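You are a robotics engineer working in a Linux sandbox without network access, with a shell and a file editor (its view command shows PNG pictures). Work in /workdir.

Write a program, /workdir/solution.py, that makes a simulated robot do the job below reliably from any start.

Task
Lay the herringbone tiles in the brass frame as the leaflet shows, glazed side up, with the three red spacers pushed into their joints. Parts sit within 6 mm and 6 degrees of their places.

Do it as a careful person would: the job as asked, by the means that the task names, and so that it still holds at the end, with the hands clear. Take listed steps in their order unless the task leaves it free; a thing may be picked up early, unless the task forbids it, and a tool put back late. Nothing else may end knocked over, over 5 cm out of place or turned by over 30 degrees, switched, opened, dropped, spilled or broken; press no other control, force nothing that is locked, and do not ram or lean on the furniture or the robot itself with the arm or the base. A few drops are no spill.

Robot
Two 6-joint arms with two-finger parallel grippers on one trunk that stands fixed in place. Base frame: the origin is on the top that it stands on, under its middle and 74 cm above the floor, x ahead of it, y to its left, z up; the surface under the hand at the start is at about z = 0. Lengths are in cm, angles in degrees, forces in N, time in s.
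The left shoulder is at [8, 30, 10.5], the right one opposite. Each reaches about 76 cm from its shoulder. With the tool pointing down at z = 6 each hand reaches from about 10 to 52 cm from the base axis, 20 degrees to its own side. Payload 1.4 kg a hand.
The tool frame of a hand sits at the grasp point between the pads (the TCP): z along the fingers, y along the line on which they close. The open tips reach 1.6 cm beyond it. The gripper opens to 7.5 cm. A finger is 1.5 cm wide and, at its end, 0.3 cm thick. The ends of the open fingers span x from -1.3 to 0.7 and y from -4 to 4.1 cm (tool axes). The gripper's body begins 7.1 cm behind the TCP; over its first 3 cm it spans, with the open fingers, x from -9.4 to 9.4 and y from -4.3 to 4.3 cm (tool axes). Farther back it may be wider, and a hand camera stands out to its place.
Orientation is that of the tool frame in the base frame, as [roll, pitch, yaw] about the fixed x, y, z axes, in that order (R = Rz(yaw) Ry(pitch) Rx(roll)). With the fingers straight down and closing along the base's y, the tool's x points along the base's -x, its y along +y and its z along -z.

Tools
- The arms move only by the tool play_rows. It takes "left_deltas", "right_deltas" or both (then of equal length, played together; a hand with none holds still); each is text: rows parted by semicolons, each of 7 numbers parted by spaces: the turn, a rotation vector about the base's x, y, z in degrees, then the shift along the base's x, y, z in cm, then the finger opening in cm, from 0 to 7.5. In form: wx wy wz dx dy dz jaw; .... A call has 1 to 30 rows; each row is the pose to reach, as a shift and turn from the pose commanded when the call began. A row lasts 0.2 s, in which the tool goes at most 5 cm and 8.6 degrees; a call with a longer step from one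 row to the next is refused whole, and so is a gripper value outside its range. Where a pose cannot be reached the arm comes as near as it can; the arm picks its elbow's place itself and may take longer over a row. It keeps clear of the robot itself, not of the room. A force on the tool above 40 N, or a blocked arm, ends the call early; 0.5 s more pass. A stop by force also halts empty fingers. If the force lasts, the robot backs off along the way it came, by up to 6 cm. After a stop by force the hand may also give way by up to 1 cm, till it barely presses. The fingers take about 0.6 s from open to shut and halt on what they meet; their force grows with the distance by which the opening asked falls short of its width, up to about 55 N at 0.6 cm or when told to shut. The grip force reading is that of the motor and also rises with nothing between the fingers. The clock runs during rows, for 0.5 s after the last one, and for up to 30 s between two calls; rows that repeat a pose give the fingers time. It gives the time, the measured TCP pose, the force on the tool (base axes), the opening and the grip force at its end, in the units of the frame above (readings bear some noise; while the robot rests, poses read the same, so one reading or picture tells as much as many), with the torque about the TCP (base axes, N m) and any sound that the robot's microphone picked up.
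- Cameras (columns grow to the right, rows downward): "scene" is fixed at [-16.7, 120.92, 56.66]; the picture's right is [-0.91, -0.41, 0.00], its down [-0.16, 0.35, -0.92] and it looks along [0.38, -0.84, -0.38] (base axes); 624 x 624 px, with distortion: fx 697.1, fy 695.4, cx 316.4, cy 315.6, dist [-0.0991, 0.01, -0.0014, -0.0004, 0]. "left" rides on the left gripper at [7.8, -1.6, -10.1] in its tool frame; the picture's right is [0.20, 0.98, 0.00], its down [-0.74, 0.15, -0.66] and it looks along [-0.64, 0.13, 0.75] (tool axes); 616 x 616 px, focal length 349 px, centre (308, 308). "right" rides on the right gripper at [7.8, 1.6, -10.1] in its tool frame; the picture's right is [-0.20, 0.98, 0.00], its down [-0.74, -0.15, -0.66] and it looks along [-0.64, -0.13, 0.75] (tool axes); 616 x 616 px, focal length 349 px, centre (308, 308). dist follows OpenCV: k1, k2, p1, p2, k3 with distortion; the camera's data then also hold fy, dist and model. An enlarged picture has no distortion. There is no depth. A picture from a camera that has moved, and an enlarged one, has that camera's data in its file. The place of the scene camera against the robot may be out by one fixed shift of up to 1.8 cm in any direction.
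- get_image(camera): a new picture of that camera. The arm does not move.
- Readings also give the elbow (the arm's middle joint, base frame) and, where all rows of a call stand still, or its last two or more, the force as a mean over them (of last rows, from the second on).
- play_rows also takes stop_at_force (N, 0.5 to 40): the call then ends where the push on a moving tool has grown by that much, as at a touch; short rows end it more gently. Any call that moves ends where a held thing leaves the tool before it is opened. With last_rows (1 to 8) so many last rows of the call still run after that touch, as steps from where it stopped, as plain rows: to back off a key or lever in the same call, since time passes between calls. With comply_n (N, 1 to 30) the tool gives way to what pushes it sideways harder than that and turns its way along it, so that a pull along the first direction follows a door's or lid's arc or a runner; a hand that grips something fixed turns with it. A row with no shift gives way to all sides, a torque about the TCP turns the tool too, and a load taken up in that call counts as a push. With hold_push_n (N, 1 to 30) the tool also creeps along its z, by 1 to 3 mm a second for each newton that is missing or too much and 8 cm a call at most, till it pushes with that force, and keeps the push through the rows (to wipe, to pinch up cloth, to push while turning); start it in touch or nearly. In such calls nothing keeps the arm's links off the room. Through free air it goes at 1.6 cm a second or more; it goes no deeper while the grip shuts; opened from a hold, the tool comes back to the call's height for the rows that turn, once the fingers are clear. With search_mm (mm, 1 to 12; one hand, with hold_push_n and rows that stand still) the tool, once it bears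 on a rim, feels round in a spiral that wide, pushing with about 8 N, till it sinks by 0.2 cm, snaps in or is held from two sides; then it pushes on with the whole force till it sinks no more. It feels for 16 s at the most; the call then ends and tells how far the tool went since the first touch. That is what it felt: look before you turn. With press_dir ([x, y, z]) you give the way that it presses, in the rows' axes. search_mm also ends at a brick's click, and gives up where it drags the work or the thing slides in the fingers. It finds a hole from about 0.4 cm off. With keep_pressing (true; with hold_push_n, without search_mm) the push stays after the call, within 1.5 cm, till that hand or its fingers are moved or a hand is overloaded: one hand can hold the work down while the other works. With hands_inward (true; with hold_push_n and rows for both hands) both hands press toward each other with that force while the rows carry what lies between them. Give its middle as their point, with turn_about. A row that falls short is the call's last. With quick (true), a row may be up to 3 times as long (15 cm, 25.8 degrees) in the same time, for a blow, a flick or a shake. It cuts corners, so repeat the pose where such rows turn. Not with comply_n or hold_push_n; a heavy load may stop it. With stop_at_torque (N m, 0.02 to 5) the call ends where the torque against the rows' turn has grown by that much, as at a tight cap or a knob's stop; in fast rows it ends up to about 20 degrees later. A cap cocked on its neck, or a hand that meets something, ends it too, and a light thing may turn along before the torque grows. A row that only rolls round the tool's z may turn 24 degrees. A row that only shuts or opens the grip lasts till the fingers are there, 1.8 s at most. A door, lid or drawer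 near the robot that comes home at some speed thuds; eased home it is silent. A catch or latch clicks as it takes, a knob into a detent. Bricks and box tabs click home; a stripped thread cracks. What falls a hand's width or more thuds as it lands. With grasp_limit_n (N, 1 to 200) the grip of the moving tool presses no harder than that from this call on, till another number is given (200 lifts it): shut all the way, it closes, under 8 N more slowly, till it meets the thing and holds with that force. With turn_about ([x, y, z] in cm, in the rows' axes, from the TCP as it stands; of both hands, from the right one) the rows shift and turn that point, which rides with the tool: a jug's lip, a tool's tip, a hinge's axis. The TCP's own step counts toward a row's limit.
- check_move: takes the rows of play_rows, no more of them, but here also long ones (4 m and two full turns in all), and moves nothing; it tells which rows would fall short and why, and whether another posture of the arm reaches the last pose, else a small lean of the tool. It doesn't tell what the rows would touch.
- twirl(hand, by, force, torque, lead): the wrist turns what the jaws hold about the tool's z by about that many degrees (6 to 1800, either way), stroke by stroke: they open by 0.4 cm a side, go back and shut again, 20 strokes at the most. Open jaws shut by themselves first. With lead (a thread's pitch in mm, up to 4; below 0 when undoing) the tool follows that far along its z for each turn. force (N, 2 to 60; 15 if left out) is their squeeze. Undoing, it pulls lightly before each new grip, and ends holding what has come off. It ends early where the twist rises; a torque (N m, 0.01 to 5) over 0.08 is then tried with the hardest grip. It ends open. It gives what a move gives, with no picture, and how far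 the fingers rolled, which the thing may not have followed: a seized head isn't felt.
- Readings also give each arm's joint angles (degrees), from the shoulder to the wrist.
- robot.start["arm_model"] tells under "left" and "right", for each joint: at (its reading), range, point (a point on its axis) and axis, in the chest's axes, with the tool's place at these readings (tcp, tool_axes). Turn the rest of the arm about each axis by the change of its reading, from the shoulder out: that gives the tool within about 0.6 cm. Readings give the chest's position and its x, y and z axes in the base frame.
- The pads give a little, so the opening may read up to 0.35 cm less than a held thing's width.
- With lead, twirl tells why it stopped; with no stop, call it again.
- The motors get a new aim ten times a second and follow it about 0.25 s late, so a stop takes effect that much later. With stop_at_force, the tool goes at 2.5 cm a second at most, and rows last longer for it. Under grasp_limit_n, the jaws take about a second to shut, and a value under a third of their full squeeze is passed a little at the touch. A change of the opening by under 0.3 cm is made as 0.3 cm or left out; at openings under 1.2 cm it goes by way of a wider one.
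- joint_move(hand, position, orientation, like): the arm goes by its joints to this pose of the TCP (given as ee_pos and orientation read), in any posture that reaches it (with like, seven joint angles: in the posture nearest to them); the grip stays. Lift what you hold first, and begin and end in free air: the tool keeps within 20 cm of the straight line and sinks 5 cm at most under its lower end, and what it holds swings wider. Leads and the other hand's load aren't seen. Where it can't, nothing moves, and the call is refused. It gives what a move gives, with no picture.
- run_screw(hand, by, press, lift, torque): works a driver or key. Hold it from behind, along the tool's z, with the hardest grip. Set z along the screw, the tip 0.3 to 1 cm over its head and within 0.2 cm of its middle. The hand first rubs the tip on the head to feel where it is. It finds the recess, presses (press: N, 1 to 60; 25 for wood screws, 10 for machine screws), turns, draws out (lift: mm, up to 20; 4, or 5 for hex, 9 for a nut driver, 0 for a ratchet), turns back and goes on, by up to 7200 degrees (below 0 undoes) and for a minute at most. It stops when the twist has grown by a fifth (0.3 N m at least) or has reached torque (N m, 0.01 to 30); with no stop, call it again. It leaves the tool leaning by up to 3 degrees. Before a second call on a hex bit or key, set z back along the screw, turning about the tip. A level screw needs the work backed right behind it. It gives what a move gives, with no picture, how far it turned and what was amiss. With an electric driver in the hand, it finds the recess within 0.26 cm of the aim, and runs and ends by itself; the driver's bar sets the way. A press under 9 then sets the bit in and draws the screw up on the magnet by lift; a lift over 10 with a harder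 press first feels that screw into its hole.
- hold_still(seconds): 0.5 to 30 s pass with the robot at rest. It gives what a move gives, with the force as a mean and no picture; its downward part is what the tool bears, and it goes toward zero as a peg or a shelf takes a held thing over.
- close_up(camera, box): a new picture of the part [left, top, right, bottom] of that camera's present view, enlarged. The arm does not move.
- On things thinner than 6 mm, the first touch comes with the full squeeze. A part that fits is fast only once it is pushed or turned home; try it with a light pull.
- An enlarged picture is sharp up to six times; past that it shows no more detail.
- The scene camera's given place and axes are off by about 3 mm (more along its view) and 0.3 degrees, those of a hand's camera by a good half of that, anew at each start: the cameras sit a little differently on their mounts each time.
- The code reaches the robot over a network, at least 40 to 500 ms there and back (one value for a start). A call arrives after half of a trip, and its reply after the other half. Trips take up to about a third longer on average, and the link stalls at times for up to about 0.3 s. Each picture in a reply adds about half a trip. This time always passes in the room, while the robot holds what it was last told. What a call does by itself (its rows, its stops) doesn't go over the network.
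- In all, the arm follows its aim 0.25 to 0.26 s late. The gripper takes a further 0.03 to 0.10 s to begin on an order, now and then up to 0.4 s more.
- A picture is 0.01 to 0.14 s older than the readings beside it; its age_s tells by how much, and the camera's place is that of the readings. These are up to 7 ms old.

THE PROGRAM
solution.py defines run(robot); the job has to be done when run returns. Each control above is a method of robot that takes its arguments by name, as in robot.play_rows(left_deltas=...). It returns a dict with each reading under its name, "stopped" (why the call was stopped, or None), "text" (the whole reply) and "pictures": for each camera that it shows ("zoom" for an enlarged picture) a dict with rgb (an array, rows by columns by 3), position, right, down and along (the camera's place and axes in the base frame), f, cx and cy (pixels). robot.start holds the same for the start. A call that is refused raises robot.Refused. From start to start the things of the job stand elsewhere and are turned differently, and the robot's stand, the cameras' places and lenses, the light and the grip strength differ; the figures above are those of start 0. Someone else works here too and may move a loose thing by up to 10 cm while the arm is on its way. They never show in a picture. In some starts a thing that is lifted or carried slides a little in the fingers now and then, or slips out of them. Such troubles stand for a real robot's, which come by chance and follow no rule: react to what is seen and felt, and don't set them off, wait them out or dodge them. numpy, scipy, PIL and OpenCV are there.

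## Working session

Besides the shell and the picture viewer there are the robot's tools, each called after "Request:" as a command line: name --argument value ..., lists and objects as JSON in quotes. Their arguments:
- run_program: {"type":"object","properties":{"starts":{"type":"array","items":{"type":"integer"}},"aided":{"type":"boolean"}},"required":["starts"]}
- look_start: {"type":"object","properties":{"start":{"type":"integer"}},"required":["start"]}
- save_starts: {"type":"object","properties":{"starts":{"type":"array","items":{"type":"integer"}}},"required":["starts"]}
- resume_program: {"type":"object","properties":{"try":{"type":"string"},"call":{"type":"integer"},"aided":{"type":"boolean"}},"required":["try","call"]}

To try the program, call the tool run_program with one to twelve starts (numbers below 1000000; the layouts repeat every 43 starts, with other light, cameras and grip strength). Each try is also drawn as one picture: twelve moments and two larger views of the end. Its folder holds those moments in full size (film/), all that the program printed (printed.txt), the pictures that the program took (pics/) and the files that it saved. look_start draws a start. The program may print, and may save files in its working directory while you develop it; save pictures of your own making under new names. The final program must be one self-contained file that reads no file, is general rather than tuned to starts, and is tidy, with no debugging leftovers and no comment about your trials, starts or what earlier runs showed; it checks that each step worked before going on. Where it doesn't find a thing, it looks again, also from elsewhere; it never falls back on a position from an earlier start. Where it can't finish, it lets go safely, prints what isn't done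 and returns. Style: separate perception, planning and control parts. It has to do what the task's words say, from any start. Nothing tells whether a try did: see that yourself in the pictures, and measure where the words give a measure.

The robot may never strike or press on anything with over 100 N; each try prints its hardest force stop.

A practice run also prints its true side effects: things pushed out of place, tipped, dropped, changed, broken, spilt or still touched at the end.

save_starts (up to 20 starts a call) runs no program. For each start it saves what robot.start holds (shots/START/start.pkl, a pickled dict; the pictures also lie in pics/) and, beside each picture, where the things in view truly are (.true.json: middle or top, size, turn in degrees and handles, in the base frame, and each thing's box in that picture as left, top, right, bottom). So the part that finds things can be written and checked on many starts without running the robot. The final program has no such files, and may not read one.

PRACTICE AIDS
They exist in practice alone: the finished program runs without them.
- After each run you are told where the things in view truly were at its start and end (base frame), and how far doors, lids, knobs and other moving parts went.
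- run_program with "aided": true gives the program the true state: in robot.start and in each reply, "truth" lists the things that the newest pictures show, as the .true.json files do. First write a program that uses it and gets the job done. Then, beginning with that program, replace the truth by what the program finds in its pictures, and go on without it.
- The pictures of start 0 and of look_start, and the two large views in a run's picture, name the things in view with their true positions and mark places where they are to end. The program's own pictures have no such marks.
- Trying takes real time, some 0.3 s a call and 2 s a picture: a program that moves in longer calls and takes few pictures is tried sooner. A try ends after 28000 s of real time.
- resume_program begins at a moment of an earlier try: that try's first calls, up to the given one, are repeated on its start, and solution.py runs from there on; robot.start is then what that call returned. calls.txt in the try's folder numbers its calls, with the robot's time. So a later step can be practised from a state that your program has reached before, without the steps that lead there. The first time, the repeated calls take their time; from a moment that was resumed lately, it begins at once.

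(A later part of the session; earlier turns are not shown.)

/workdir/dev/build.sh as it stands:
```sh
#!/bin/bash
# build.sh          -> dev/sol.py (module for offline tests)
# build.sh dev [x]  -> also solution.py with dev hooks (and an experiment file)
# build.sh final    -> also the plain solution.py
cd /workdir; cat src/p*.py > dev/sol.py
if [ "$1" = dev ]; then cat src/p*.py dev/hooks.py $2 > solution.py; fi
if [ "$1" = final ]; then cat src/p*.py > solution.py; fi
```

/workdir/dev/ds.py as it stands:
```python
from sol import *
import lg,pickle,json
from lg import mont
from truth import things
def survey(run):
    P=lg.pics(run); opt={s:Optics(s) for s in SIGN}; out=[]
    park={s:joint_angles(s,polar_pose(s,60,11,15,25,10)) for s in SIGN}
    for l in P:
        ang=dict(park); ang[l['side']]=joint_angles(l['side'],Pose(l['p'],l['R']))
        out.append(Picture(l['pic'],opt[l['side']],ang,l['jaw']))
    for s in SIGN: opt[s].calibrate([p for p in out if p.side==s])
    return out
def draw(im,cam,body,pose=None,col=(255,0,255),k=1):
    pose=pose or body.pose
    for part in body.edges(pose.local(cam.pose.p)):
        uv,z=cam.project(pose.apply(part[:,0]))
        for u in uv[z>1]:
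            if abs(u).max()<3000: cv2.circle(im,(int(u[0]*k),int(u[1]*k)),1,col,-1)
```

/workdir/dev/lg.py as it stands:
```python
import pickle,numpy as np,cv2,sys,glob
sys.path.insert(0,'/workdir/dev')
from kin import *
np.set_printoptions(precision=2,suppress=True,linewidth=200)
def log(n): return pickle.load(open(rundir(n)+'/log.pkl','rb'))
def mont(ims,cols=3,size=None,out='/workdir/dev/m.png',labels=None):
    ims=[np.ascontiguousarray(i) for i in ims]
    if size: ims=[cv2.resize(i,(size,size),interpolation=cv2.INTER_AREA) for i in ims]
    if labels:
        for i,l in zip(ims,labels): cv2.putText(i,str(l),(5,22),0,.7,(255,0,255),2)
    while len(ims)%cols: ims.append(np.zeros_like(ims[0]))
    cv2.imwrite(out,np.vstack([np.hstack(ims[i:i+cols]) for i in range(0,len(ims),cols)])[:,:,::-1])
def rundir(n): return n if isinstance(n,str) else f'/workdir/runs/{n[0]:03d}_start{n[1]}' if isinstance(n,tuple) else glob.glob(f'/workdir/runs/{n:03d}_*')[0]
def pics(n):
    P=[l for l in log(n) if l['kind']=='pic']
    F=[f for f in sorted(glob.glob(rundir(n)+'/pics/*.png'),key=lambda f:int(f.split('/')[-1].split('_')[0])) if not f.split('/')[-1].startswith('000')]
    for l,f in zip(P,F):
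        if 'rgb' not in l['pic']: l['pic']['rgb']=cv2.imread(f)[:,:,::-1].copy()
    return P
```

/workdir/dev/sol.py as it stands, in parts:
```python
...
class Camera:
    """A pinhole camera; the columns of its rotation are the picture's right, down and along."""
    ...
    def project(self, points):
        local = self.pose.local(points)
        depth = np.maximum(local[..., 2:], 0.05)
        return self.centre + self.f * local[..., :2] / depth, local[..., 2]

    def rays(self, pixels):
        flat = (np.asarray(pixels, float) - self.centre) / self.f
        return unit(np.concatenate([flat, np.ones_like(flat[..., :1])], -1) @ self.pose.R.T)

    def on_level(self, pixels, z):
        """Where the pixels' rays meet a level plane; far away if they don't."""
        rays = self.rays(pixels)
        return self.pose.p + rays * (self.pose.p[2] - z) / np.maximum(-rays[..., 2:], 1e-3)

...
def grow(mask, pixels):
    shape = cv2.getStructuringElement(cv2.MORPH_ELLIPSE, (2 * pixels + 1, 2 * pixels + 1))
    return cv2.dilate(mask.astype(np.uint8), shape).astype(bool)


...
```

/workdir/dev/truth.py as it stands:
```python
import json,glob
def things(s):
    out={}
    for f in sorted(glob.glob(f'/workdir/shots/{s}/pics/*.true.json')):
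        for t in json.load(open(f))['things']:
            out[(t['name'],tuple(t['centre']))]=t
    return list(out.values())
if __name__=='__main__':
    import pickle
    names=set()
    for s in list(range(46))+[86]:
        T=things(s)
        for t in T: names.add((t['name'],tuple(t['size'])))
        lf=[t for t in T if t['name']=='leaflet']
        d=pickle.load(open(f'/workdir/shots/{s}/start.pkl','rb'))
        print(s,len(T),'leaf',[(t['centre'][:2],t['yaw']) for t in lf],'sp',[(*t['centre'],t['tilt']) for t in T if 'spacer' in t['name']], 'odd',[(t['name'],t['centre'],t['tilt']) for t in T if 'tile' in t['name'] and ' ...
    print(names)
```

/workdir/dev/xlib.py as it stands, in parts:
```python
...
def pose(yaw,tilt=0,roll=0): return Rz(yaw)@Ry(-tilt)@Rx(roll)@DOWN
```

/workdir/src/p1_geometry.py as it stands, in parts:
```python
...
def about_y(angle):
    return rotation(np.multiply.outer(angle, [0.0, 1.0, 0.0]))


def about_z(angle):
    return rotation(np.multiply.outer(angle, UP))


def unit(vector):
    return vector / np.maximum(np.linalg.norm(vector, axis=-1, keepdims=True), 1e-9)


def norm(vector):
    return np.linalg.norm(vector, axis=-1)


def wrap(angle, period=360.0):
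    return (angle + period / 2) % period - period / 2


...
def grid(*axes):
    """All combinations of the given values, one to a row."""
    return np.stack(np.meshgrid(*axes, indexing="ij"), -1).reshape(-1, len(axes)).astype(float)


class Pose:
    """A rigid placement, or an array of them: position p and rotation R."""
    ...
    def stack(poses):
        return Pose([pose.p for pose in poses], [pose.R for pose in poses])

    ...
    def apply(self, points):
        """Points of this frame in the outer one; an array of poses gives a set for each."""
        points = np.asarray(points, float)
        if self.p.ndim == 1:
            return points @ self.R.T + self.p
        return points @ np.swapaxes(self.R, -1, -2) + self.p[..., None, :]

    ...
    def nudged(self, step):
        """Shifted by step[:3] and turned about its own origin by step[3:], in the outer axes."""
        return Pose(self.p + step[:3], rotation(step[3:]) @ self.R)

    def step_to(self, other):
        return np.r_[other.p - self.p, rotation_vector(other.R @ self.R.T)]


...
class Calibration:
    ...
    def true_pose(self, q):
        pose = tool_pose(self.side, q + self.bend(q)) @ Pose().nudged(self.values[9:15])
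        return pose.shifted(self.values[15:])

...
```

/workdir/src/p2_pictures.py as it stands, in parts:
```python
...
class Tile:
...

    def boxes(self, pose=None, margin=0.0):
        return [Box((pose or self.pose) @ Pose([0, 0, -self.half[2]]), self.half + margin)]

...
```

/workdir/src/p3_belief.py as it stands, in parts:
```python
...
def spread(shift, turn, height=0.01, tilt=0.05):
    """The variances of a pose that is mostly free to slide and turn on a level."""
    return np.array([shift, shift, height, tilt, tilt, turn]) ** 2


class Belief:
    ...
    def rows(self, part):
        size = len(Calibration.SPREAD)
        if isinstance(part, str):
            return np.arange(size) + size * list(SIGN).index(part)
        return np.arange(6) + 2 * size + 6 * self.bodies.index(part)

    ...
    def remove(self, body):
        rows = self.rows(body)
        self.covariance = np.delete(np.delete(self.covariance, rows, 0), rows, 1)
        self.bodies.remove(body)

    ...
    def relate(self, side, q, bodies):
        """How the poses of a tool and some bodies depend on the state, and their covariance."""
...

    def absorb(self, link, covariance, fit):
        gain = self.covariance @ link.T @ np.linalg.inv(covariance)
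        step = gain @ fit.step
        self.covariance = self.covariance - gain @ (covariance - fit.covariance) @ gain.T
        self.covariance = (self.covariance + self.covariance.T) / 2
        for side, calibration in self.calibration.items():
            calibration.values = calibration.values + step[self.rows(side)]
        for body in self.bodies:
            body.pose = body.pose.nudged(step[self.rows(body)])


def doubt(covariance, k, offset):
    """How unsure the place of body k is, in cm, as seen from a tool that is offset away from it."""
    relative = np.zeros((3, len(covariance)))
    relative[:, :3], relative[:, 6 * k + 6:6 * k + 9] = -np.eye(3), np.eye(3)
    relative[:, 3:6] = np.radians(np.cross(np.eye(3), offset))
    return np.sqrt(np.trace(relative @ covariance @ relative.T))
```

View /workdir/dev/m.png

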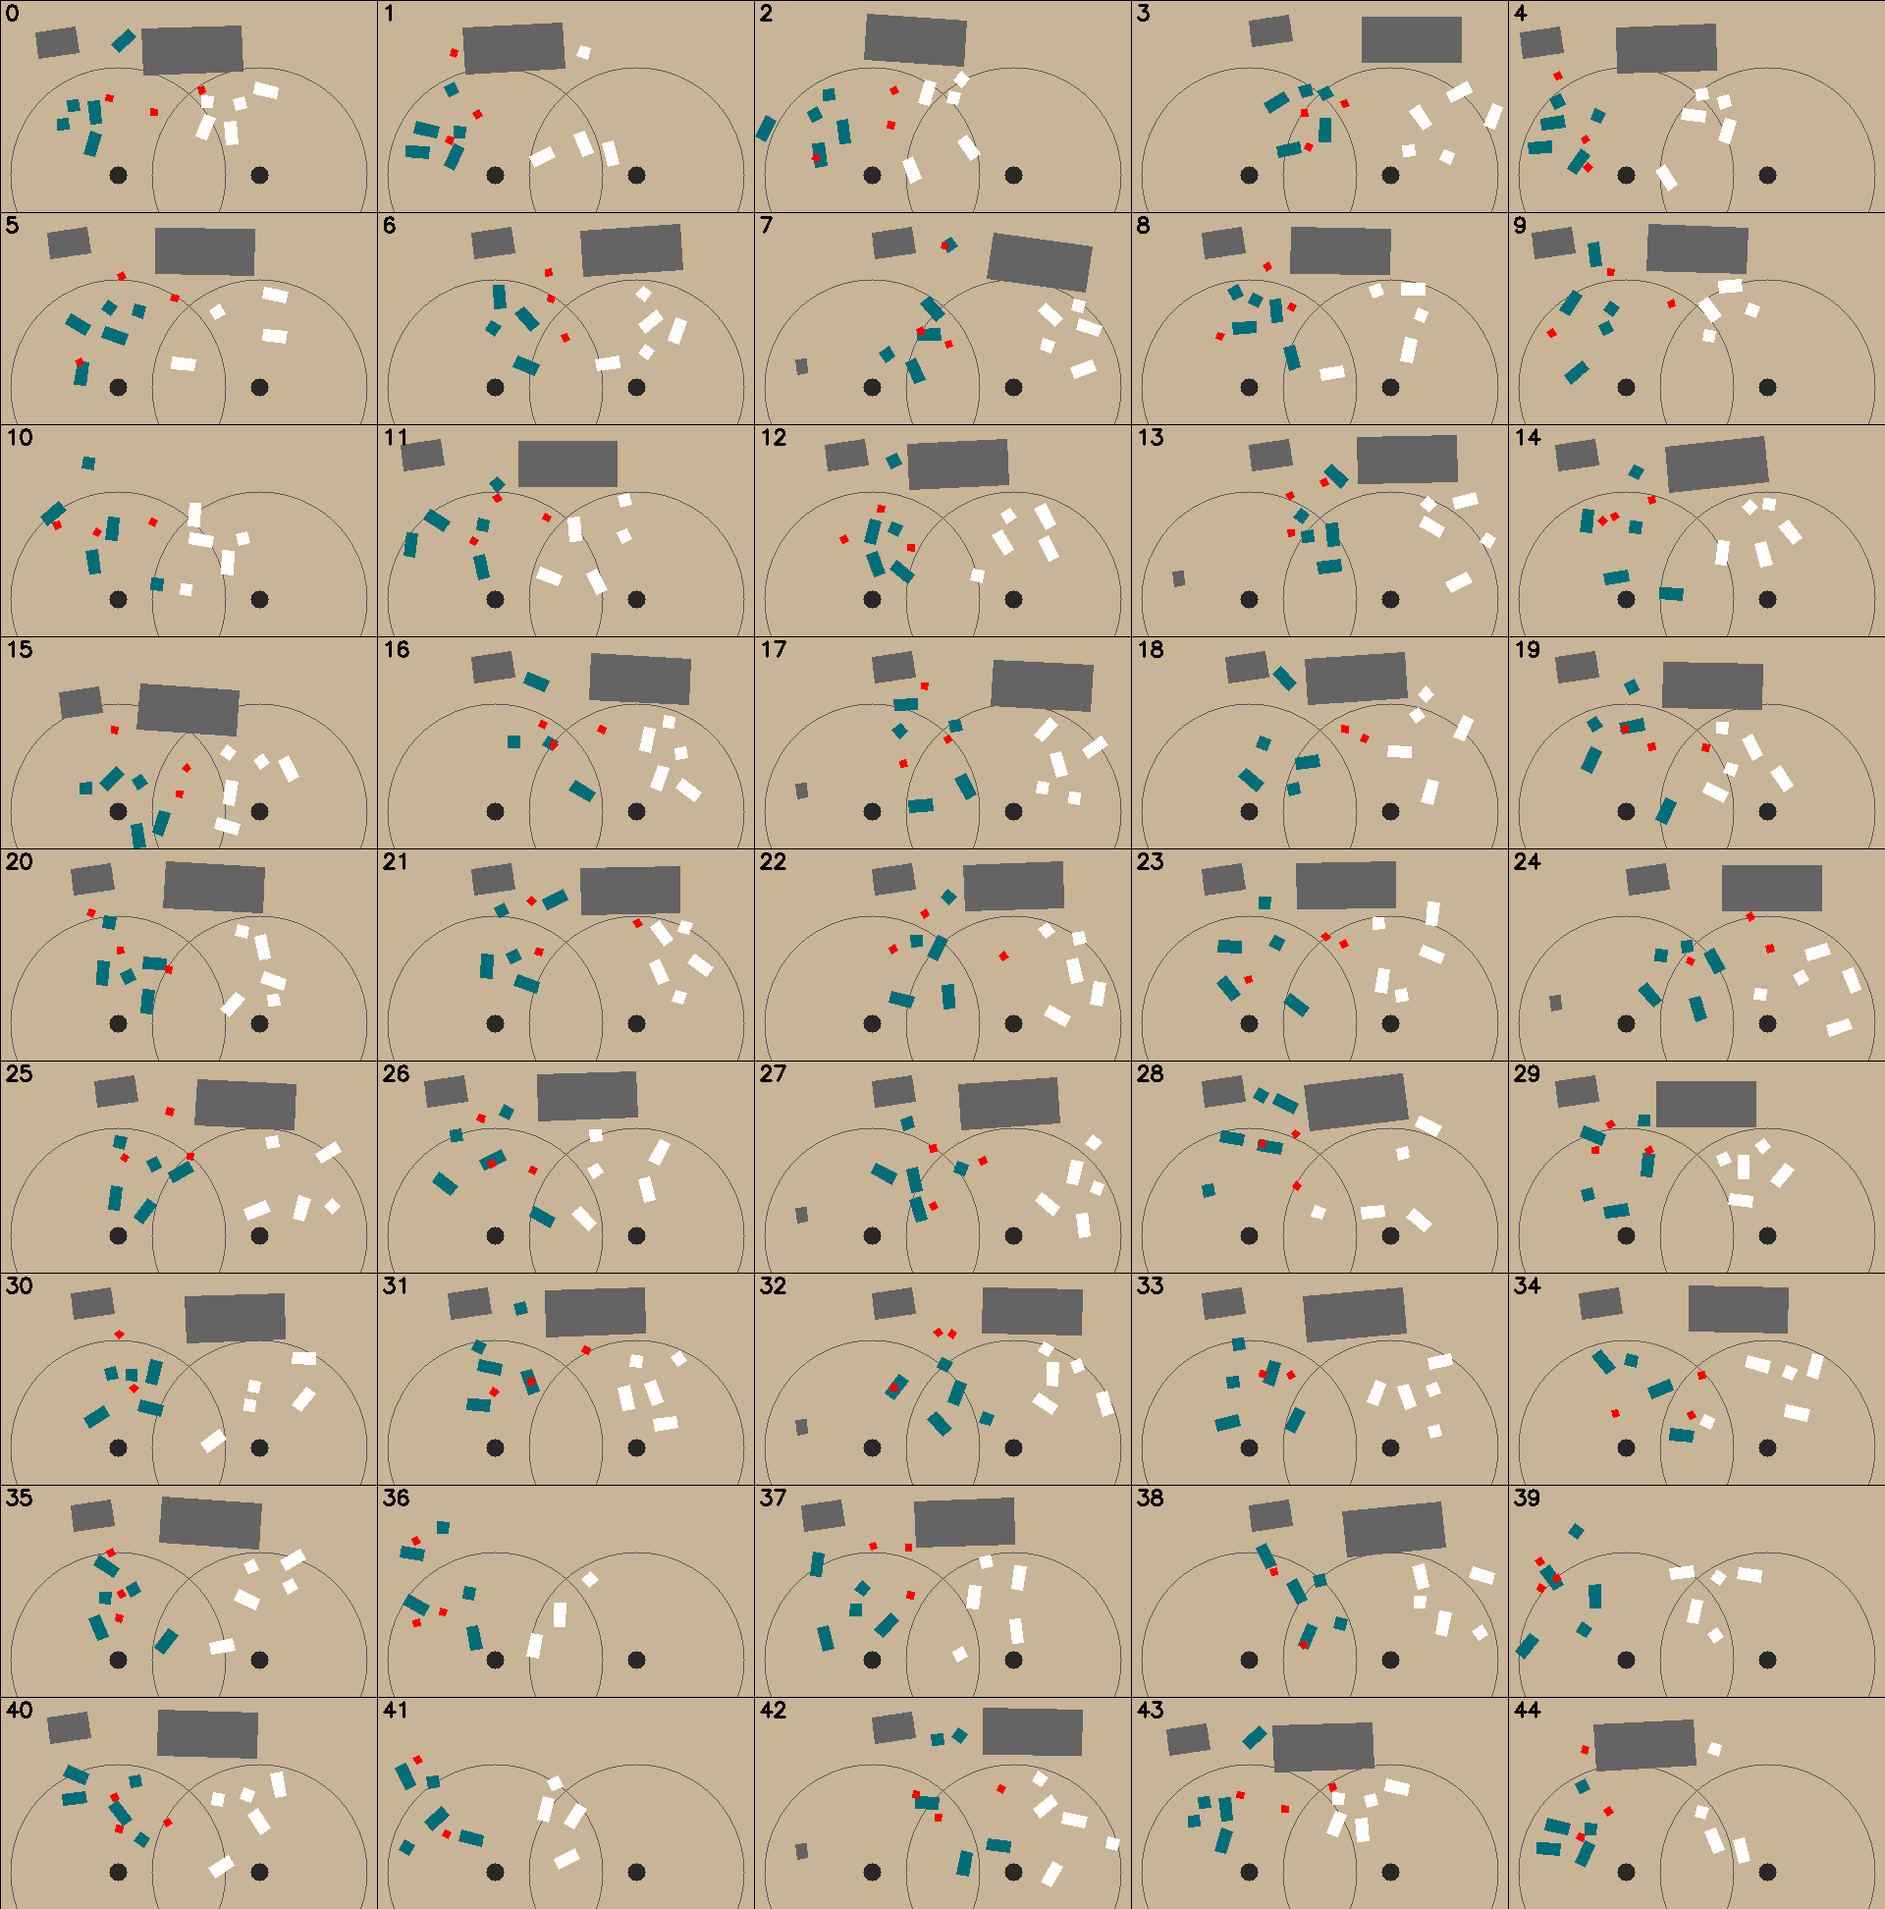

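```bash
cd /workdir/dev; python truth.py | tail -1; python - <<'E'
from truth import things
print([t for t in things(7) if 'tile' not in t['name']])
import lg
P=lg.pics(6)
print([(l['tag'],l['pic']['rgb'].shape,round(l['pic']['f'])) for l in P if l['tag'].startswith('sp')])
S=[l for l in P if l['tag'].startswith(('spAz','spBz'))]
lg.mont([l['pic']['rgb'] for l in S],4,420,labels=[l['tag'] for l in S])
E
```

```text
{('long teal tile', (9.9, 4.8, 1.1)), ('long white tile', (9.9, 4.8, 1.1)), ('square white tile', (4.8, 4.8, 1.1)), ('toe kick clip', (4.3, 5.9, 2.3)), ('thinset carton', (17.0, 11.0, 14.0)), ('leaflet', (42.0, 19.3, 26.5)), ('square teal tile', (4.8, 4.8, 1.1)), ('red tile spacer', (2.8, 2.8, 2.8))}
[{'name': 'leaflet', 'centre': [58.8, -41.0, 13.3], 'size': [42.0, 19.3, 26.5], 'yaw': -98.0, 'tilt': 0, 'foot_top_z': [0.0, 26.5], 'box': [347, 149, 594, 356]}, {'name': 'thinset carton', 'centre': [67.0, 21.0, 7.0], 'size': [17.0, 11.0, 14.0], 'yaw': -82.0, 'tilt': 0, 'foot_top_z': [0.0, 14.0], 'box': [222, 166, 298, 230]}, {'name': 'toe kick clip', 'centre': [14.6, 59.9, 1.2], 'size': [4.3, 5.9, 2.3], 'yaw': -84.0, 'tilt': 0, 'foot_top_z': [0.0, 2.3], 'box': [1, 236, 14, 251]}]
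[('spA0', (616, 616, 3), 349), ('spAz0', (616, 616, 3), 1342), ('spA1', (616, 616, 3), 349), ('spAz1', (616, 616, 3), 1342), ('spA2', (616, 616, 3), 349), ('spAz2', (616, 616, 3), 1342), ('spA3', (616, 616, 3), 349), ('spAz3', (616, 616, 3), 1342), ('spB0', (616, 616, 3), 349), ('spBz0', (616, 616, 3), 1342), ('spB1', (616, 616, 3), 349), ('spBz1', (616, 616, 3), 1342), ('spB2', (616, 616, 3), 349), ('spBz2', (616, 616, 3), 1342)]
```

View /workdir/dev/m.png

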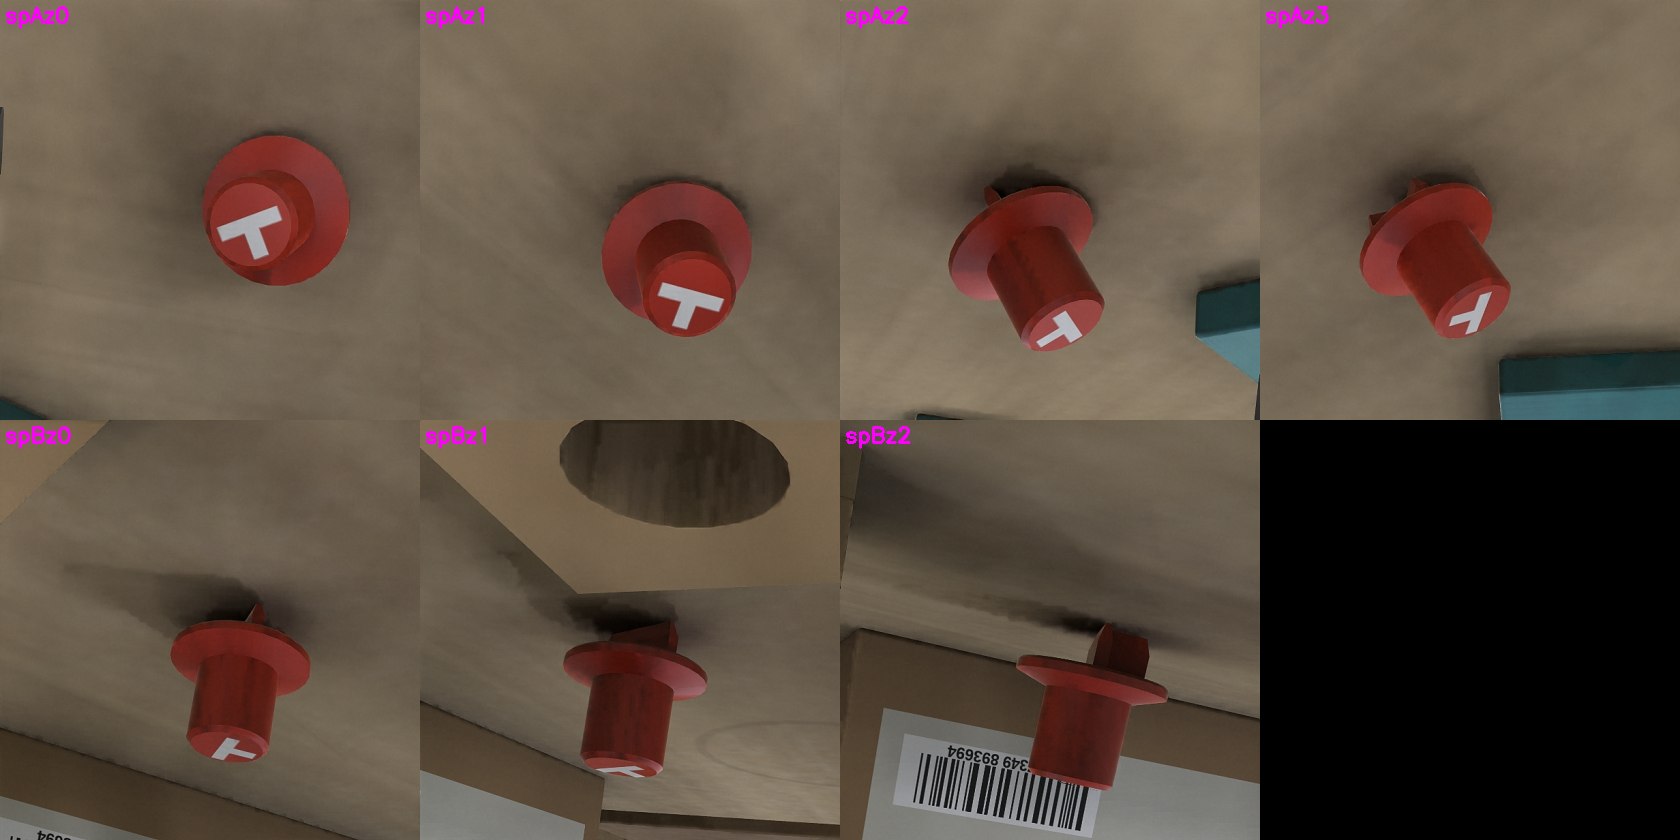

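```bash
cd /workdir/dev; ./build.sh; cat > spfit.py <<'E'
from ds import *
P=[l for l in lg.pics(6) if l['tag'].startswith(('spAz','spBz'))]
A=np.radians(np.arange(0,360,7.5)); DIRS=np.stack([np.cos(A),np.sin(A)],1)
def ring(r,z): return np.column_stack([r*DIRS[::2]*1.004,np.full(24,z)])
def parts(d):
    rk,H,c,h1,h2,L,Ls,t,t2,d1,L2,tb,tw,ts=d; D=2.8-H
    body=[np.vstack([ring(1.4,0),ring(1.4,h1),ring(rk,h2)]),np.vstack([ring(rk,0),ring(rk,H-c),ring(rk-c,H)]),
      np.vstack([grid([-t,t],[-L,L],[0,-d1]),grid([-t2,t2],[-L2,L2],[-D])]),
      np.vstack([grid([0,Ls],[-t,t],[0,-d1]),grid([0,Ls-L+L2],[-t2,t2],[-D])])]
    mark=[grid([-tw,tw],[-tb,tb],[H]),grid([0,ts],[-tw,tw],[H])]
    return body,mark
def sd(cam,pose,ps,pts):
    out=[]
    for p in ps:
        uv=cam.project(pose.apply(p))[0]
        h=cv2.convexHull(uv.astype(np.float32),returnPoints=False)[:,0]; v=uv[h]
        e=unit(np.roll(v,-1,0)-v); n=e[:,::-1]*[1,-1]
        out.append((pts@n.T-(v*n).sum(1)).max(1))
    return np.min(out,0)
data=[]
for l in P:
    rgb=cv2.GaussianBlur(l['pic']['rgb'].astype(np.float32),(0,0),1.0); lg_=np.log(rgb+3)
    red=lg_[...,0]-lg_[...,1]
    m=(red>0.5).astype(np.uint8)
    cs,_=cv2.findContours(m,cv2.RETR_EXTERNAL,cv2.CHAIN_APPROX_NONE); c=max(cs,key=len)
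    f=np.zeros_like(m); cv2.drawContours(f,[c],0,1,-1)
    w=(f>0)&(m==0)&(rgb[...,1]>110)
    cw,_=cv2.findContours(w.astype(np.uint8),cv2.RETR_EXTERNAL,cv2.CHAIN_APPROX_NONE)
    cw=max(cw,key=len)[::3,0]+.5 if cw and max(map(len,cw))>60 else np.zeros((0,2))
    cam=Camera(Pose(l['pic']['position'],np.stack([l['pic'][k] for k in('right','down','along')],1)),l['pic']['f'],(l['pic']['cx'],l['pic']['cy']))
    data.append((cam,c[::3,0]+.5,cw))
d0=np.array([.8,2.0,.08,.12,.35,.6,.7,.14,.04,.4,.55,.58,.13,.62])
def res(k,pose,d):
    cam,c,cw=data[k]; b,m=parts(d)
    return np.r_[sd(cam,pose,b,c)+.5,sd(cam,pose,m,cw)+.5 if len(cw) else []]
poses=[]
for k,(cam,c,cw) in enumerate(data):
    p0=cam.on_level(c.mean(0),1.2); best=None
    for tilt,az in [(0,0)]+[(30,a) for a in (0,90,180,270)]:
      for yaw in range(0,360,60):
        R=about_z(az)@about_y(tilt)@about_z(yaw); q=Pose(p0-R[:,2]*.6,R)
        r=least_squares(lambda s:res(k,q.nudged(s),d0)[::4],np.zeros(6),loss='soft_l1',max_nfev=15,x_scale=[.1]*3+[3]*3,diff_step=None)
        if best is None or r.cost<best[0]: best=(r.cost,q.nudged(r.x))
    poses.append(best[1]); print(k,round(best[0]),best[1].p,best[1].tilt,best[1].yaw)
f=lambda x:np.concatenate([res(k,poses[k].nudged(x[14+6*k:20+6*k]),x[:14]) for k in range(7)]+[(x[:14]-d0)*5])
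r=least_squares(f,np.r_[d0,np.zeros(42)],loss='soft_l1',max_nfev=40,x_scale='jac')
print(dict(zip('rk,H,c,h1,h2,L,Ls,t,t2,d1,L2,tb,tw,ts'.split(','),r.x[:14].round(3).tolist())),np.median(abs(r.fun)))
ims=[]
for k,l in enumerate(P):
    im=l['pic']['rgb'].copy(); q=poses[k].nudged(r.x[14+6*k:20+6*k]); b,m=parts(r.x[:14]); print(q.p,q.tilt,q.yaw)
    for p in b+m:
        uv=data[k][0].project(q.apply(p))[0]; cv2.polylines(im,[cv2.convexHull(((uv-.5)*16).astype(np.int32))],True,(0,255,0),1,cv2.LINE_AA,4)
    u,v=data[k][1].mean(0).astype(int); ims.append(im[v-160:v+160,u-160:u+160])
mont(ims,4,420)
E
time python spfit.py
```

```text
0 16 [21.11 48.63  0.82] 32.904094318494906 35.31173210086391
1 17 [21.11 48.94  1.1 ] 33.53759384566666 37.40335924616541
2 359 [21.33 48.47  1.3 ] 67.6084306914982 73.07785377591439
3 407 [20.63 48.93  0.6 ] 30.401940250314944 -50.31049385009454
4 224 [48.56 60.16  1.35] 6.032183638416943 -163.16252775994096
5 184 [48.41 60.16  1.65] 1.9811342850995737 -177.10813324240837
6 3869 [81.69 78.07  0.64] 28.971052732735487 -94.68513701247495
{'rk': 0.8, 'H': 2.0, 'c': 0.08, 'h1': 0.12, 'h2': 0.35, 'L': 0.6, 'Ls': 0.7, 't': 0.14, 't2': 0.04, 'd1': 0.4, 'L2': 0.55, 'tb': 0.58, 'tw': 0.13, 'ts': 0.62} 1.33134826292482
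[21.11 48.63  0.82] 32.904094319809474 35.31173210598007
[21.11 48.94  1.1 ] 33.53759384601925 37.403359247367625
[21.33 48.47  1.3 ] 67.60843069163452 73.0778537753679
[20.63 48.93  0.6 ] 30.401940248909487 -50.310493851339174
[48.56 60.16  1.35] 6.032183638825533 -163.16252774625502
[48.41 60.16  1.65] 1.9811342839285697 -177.10813320045455
[81.69 78.07  0.64] 28.97098172129195 -94.68527590759794
real	0m13.306s
user	0m13.641s
sys	0m0.250s
```

View /workdir/dev/m.png

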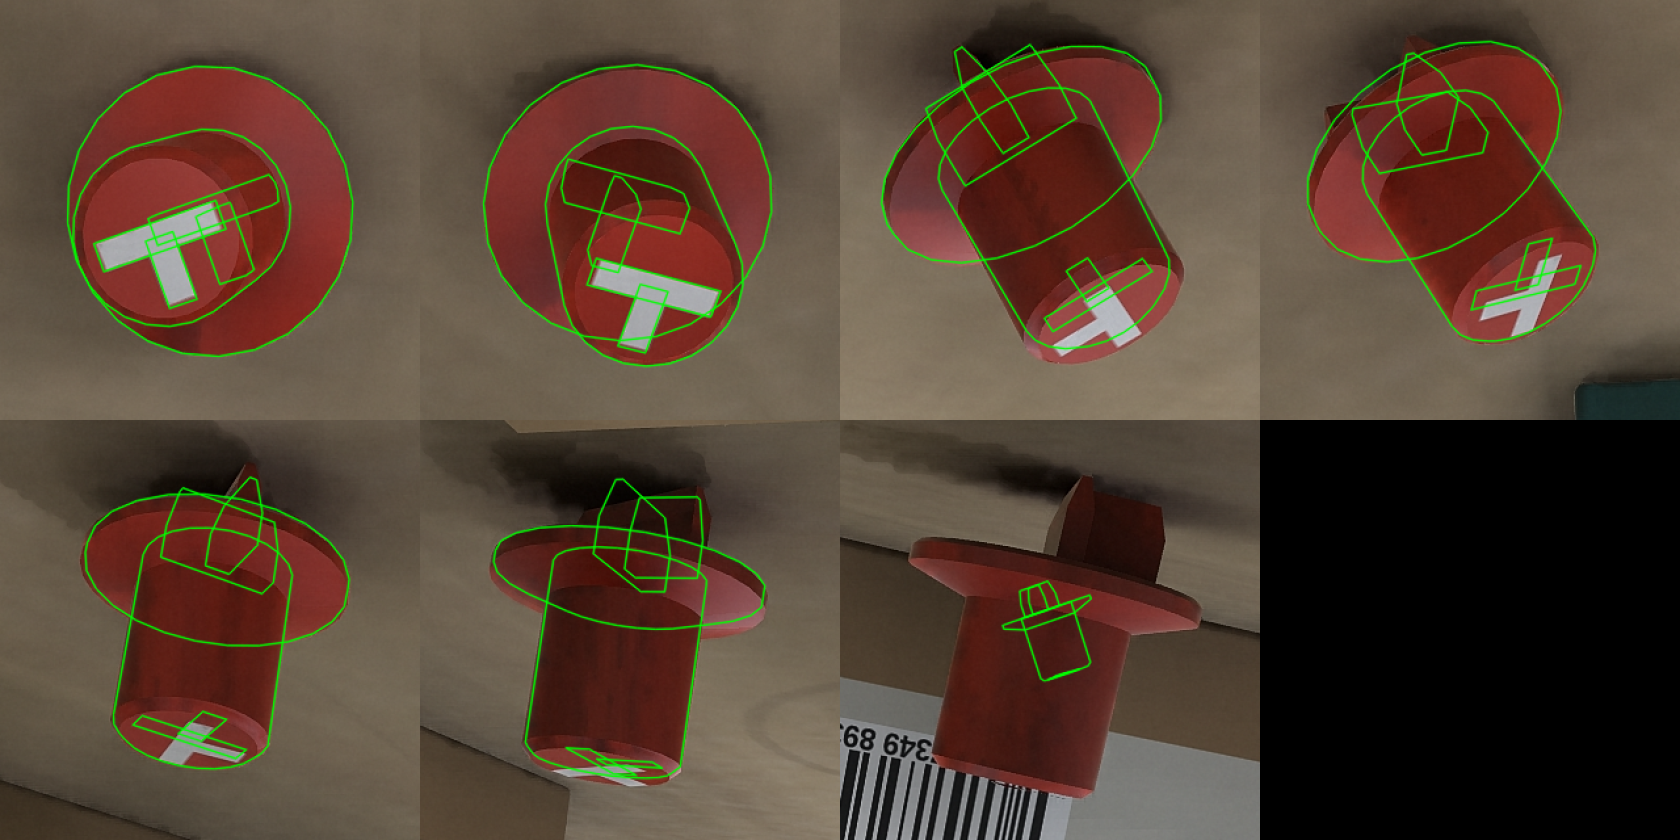

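```bash
cd /workdir/dev; python - <<'E'
s=open('spfit.py').read()
a=s.index("poses=[]"); b=s.index("f=lambda x:")
s=s[:a]+'''poses=[]
d0=np.array([.8,2.0,.08,.12,.35,.85,.85,.13,.04,.4,.8,.56,.13,.62])
R0=about_z(0)
for k,(cam,c,cw) in enumerate(data):
    ctr=np.array([21.1,48.7,1.2]) if k<4 else np.array([48.5,60.1,1.5])
    p0=cam.pose.p+cam.rays(c.mean(0))*norm(ctr-cam.pose.p); best=None
    starts=[(0,0)]+[(30,a) for a in range(0,360,45)] if k<4 else [(0,0)]
    for tilt,az in starts:
      for yaw in ([180] if tilt else range(0,360,30)):
        R=about_z(az)@about_y(tilt)@about_z(yaw); q=Pose(p0-R[:,2]*.6,R)
        r=least_squares(lambda s:res(k,q.nudged(s),d0)[::2],np.zeros(6),loss='soft_l1',max_nfev=30,x_scale=[.1]*3+[3]*3)
        if best is None or r.cost<best[0]: best=(r.cost,q.nudged(r.x))
    poses.append(best[1]); print(k,round(best[0]),best[1].p,best[1].tilt,best[1].yaw)
'''+s[b:]
s=s.replace("max_nfev=40,x_scale='jac'","max_nfev=60,x_scale=np.r_[[.03]*14,([.1]*3+[2]*3)*7]").replace("r=least_squares(f,np.r_[d0,np.zeros(42)]","r=least_squares(f,np.r_[d0,np.zeros(42)+1e-3]")
open('spfit.py','w').write(s)
E
time python spfit.py
```

```text
0 26 [21.11 48.63  0.83] 32.926700332684405 35.77229729732526
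1 33 [21.11 48.94  1.1 ] 33.52477984673981 37.21564177030631
2 713 [21.13 49.08  1.04] 33.72083434266974 36.29604643239173
3 776 [20.63 48.94  0.6 ] 30.728232076860696 30.4051773019755
4 413 [48.59 60.17  1.34] 6.006008886918043 111.32778740110426
5 297 [48.43 60.2   1.65] 2.018760512700756 109.9998217238881
6 135 [48.2  60.03  1.92] 3.8916633636770386 116.39956892041576
{'rk': 0.79, 'H': 1.956, 'c': 0.077, 'h1': 0.205, 'h2': 0.308, 'L': 0.942, 'Ls': 0.886, 't': 0.104, 't2': 0.007, 'd1': 0.518, 'L2': 0.84, 'tb': 0.56, 'tw': 0.133, 'ts': 0.597} 0.7189257418806179
[21.16 48.66  0.74] 32.877343623138124 36.039751296937396
[21.14 48.97  1.06] 32.24516965728327 36.386952652529345
[21.17 48.95  1.1 ] 33.147267170349195 36.39371806398055
[20.73 48.86  0.69] 32.64265769145535 36.02069996953379
[48.4  60.02  1.42] 3.485749519489169 113.13065198103975
[48.39 60.09  1.68] 1.829250810134108 113.77864306378318
[48.02 59.92  1.94] 3.6864774391228465 117.08266573841699
real	0m14.592s
user	0m15.937s
sys	0m0.109s
```

View /workdir/dev/m.png

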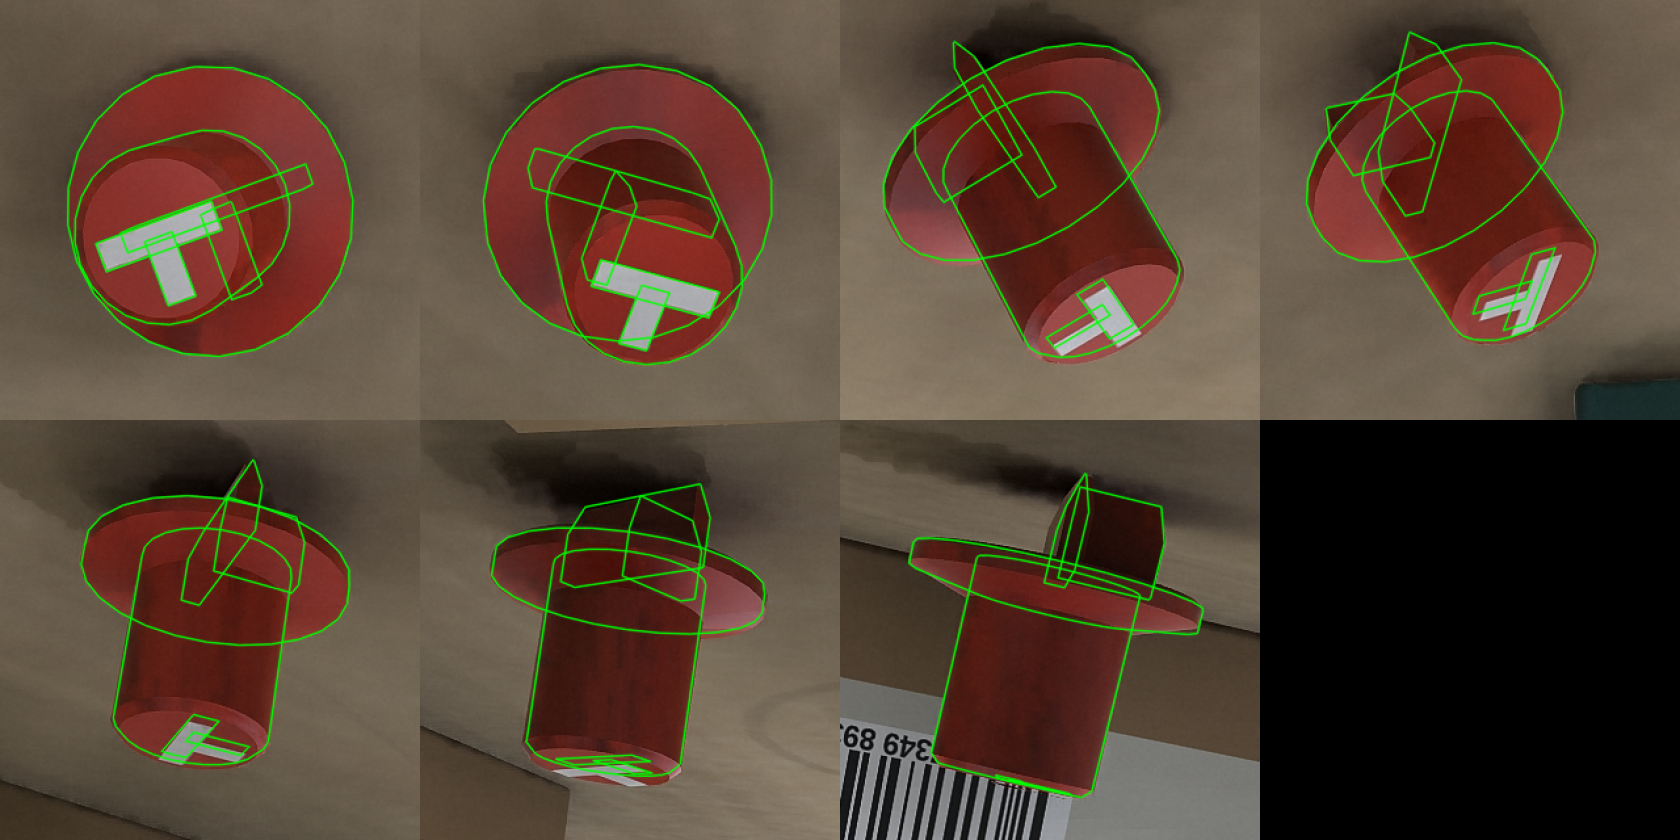

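```bash
cd /workdir/dev; python - <<'E'
s=open('spfit.py').read()
a=s.index("    m=(red>0.5)"); b=s.index("    cam=Camera(")
s=s[:a]+'''    G,B,R=rgb[...,1],rgb[...,2],rgb[...,0]
    m=((R-2*G+B>0.22*G+2)&(red>.2)).astype(np.uint8)
    cs,_=cv2.findContours(m,cv2.RETR_EXTERNAL,cv2.CHAIN_APPROX_NONE); c=max(cs,key=len)
    f=np.zeros_like(m); cv2.fillConvexPoly(f,cv2.convexHull(c),1)
    w=(f>0)&(G>125)&(abs(lg_[...,0]-lg_[...,2])<.25)
    n,lab,st,_=cv2.connectedComponentsWithStats(w.astype(np.uint8))
    cw=np.zeros((0,2))
    if n>1 and len(data)<5:
        w=(lab==1+st[1:,4].argmax()).astype(np.uint8); cw=cv2.findContours(w,cv2.RETR_EXTERNAL,cv2.CHAIN_APPROX_NONE)[0][0][::3,0]+.5
    if n>1: c=max(cv2.findContours((m|grow(w,2)&(f>0)&(len(data)<6)).astype(np.uint8),cv2.RETR_EXTERNAL,cv2.CHAIN_APPROX_NONE)[0],key=len)
'''+s[b:]
s=s.replace("    u,v=data","    for x,y in np.vstack(data[k][1:]).astype(int): im[y,x]=(0,0,255)\n    u,v=data")
open('spfit.py','w').write(s)
E
time python spfit.py | tail -8
```

```text
{'rk': 0.792, 'H': 1.991, 'c': 0.111, 'h1': 0.193, 'h2': 0.403, 'L': 0.924, 'Ls': 0.896, 't': 0.089, 't2': 0.078, 'd1': 0.441, 'L2': 0.824, 'tb': 0.548, 'tw': 0.128, 'ts': 0.58} 0.492897290923338
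[21.07 48.64  0.86] 32.87332822284684 36.20994468179961
[21.06 48.86  1.16] 32.93665101487058 36.457340642616956
[21.22 48.66  1.27] 33.441120747729975 37.3155060635152
[20.88 48.7   0.92] 32.95360620976091 35.7012348805292
[48.19 59.86  1.56] 3.696254173534209 111.77255549264694
[48.23 59.76  1.81] 3.2435495332708597 112.73709594193701
[47.93 59.87  1.93] 3.2033202998471135 117.93047856306947
real	0m16.221s
user	0m18.020s
sys	0m0.151s
```

View /workdir/dev/m.png

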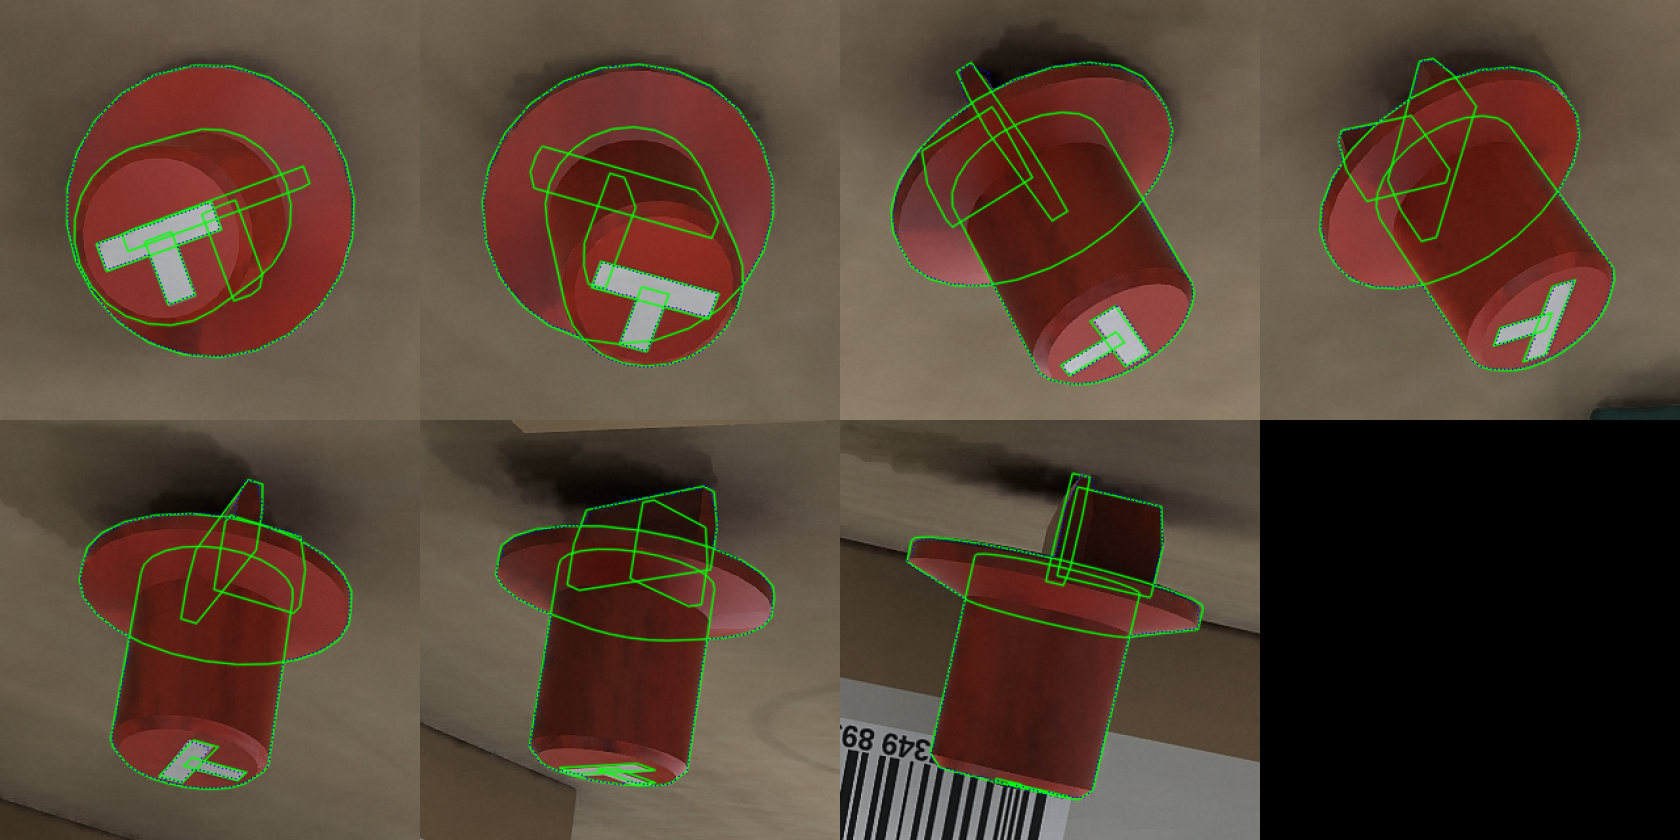

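```bash
cd /workdir
python - <<'E'
s=open('src/p3_belief.py').read()
s=s.replace('''    def absorb(self, link, covariance, fit):
        gain = self.covariance @ link.T @ np.linalg.inv(covariance)
        step = gain @ fit.step
        self.covariance = self.covariance - gain @ (covariance - fit.covariance) @ gain.T
''','''    def absorb(self, link, before, change, after):
        """Takes over a change of the linked values and of their covariance."""
        gain = self.covariance @ link.T @ np.linalg.inv(before)
        step = gain @ change
        self.covariance = self.covariance - gain @ (before - after) @ gain.T
''')
s=s.replace('''

def doubt(covariance, k, offset):
    """How unsure the place of body k is, in cm, as seen from a tool that is offset away from it."""
    relative = np.zeros((3, len(covariance)))
    relative[:, :3], relative[:, 6 * k + 6:6 * k + 9] = -np.eye(3), np.eye(3)
    relative[:, 3:6] = np.radians(np.cross(np.eye(3), offset))
    return np.sqrt(np.trace(relative @ covariance @ relative.T))
''','''
    def doubts(self, side, q, bodies):
        """How unsure each body's place is, in cm, as seen from a tool."""
        covariance, tool = self.relate(side, q, bodies)[1], self.calibration[side].true_pose(q)
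        for k, body in enumerate(bodies):
            relative = np.zeros((3, len(covariance)))
            relative[:, :3], relative[:, 6 * k + 6:6 * k + 9] = -np.eye(3), np.eye(3)
            relative[:, 3:6] = np.radians(np.cross(np.eye(3), body.pose.p - tool.p))
            yield np.sqrt(np.trace(relative @ covariance @ relative.T))

    def difference(self, old, new):
        """The link, covariance and value of the difference between two tiles' poses."""
        link = np.zeros((6, len(self.covariance)))
        link[:, self.rows(new)], link[:, self.rows(old)] = np.eye(6), -np.eye(6)
        covariance = link @ self.covariance @ link.T + np.diag(spread(0.1, 1.0, 0.1, 1.0))
        return link, covariance, old.pose.step_to(new.aligned(old.pose))

    def surprise(self, old, new):
        """How unlikely it is that two tiles are the same one."""
        _, covariance, difference = self.difference(old, new)
        return difference @ np.linalg.solve(covariance, difference)

    def merge(self, old, new):
        link, covariance, difference = self.difference(old, new)
        self.absorb(link, covariance, -difference, np.zeros((6, 6)))
        self.remove(new)
''')
open('src/p3_belief.py','w').write(s)
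s=open('src/p2_pictures.py').read()
s=s.replace('''    def boxes(self, pose=None, margin=0.0):
        return [Box((pose or self.pose)''','''    def aligned(self, other):
        """The tile's pose, turned by its symmetry to come nearest to another pose."""
        yaw = (other.inverse @ self.pose).yaw
        return self.pose @ Pose(R=about_z(wrap(yaw, self.period) - yaw))

    def boxes(self, pose=None, margin=0.0):
        return [Box((pose or self.pose)''')
open('src/p2_pictures.py','w').write(s)
E
grep -n "pose or" src/*.py
```

```text
src/p2_pictures.py:218:        return [Box((pose or self.pose) @ Pose([0, 0, -self.half[2]]), self.half + margin)]
src/p2_pictures.py:251:        pose = pose or self.pose
```

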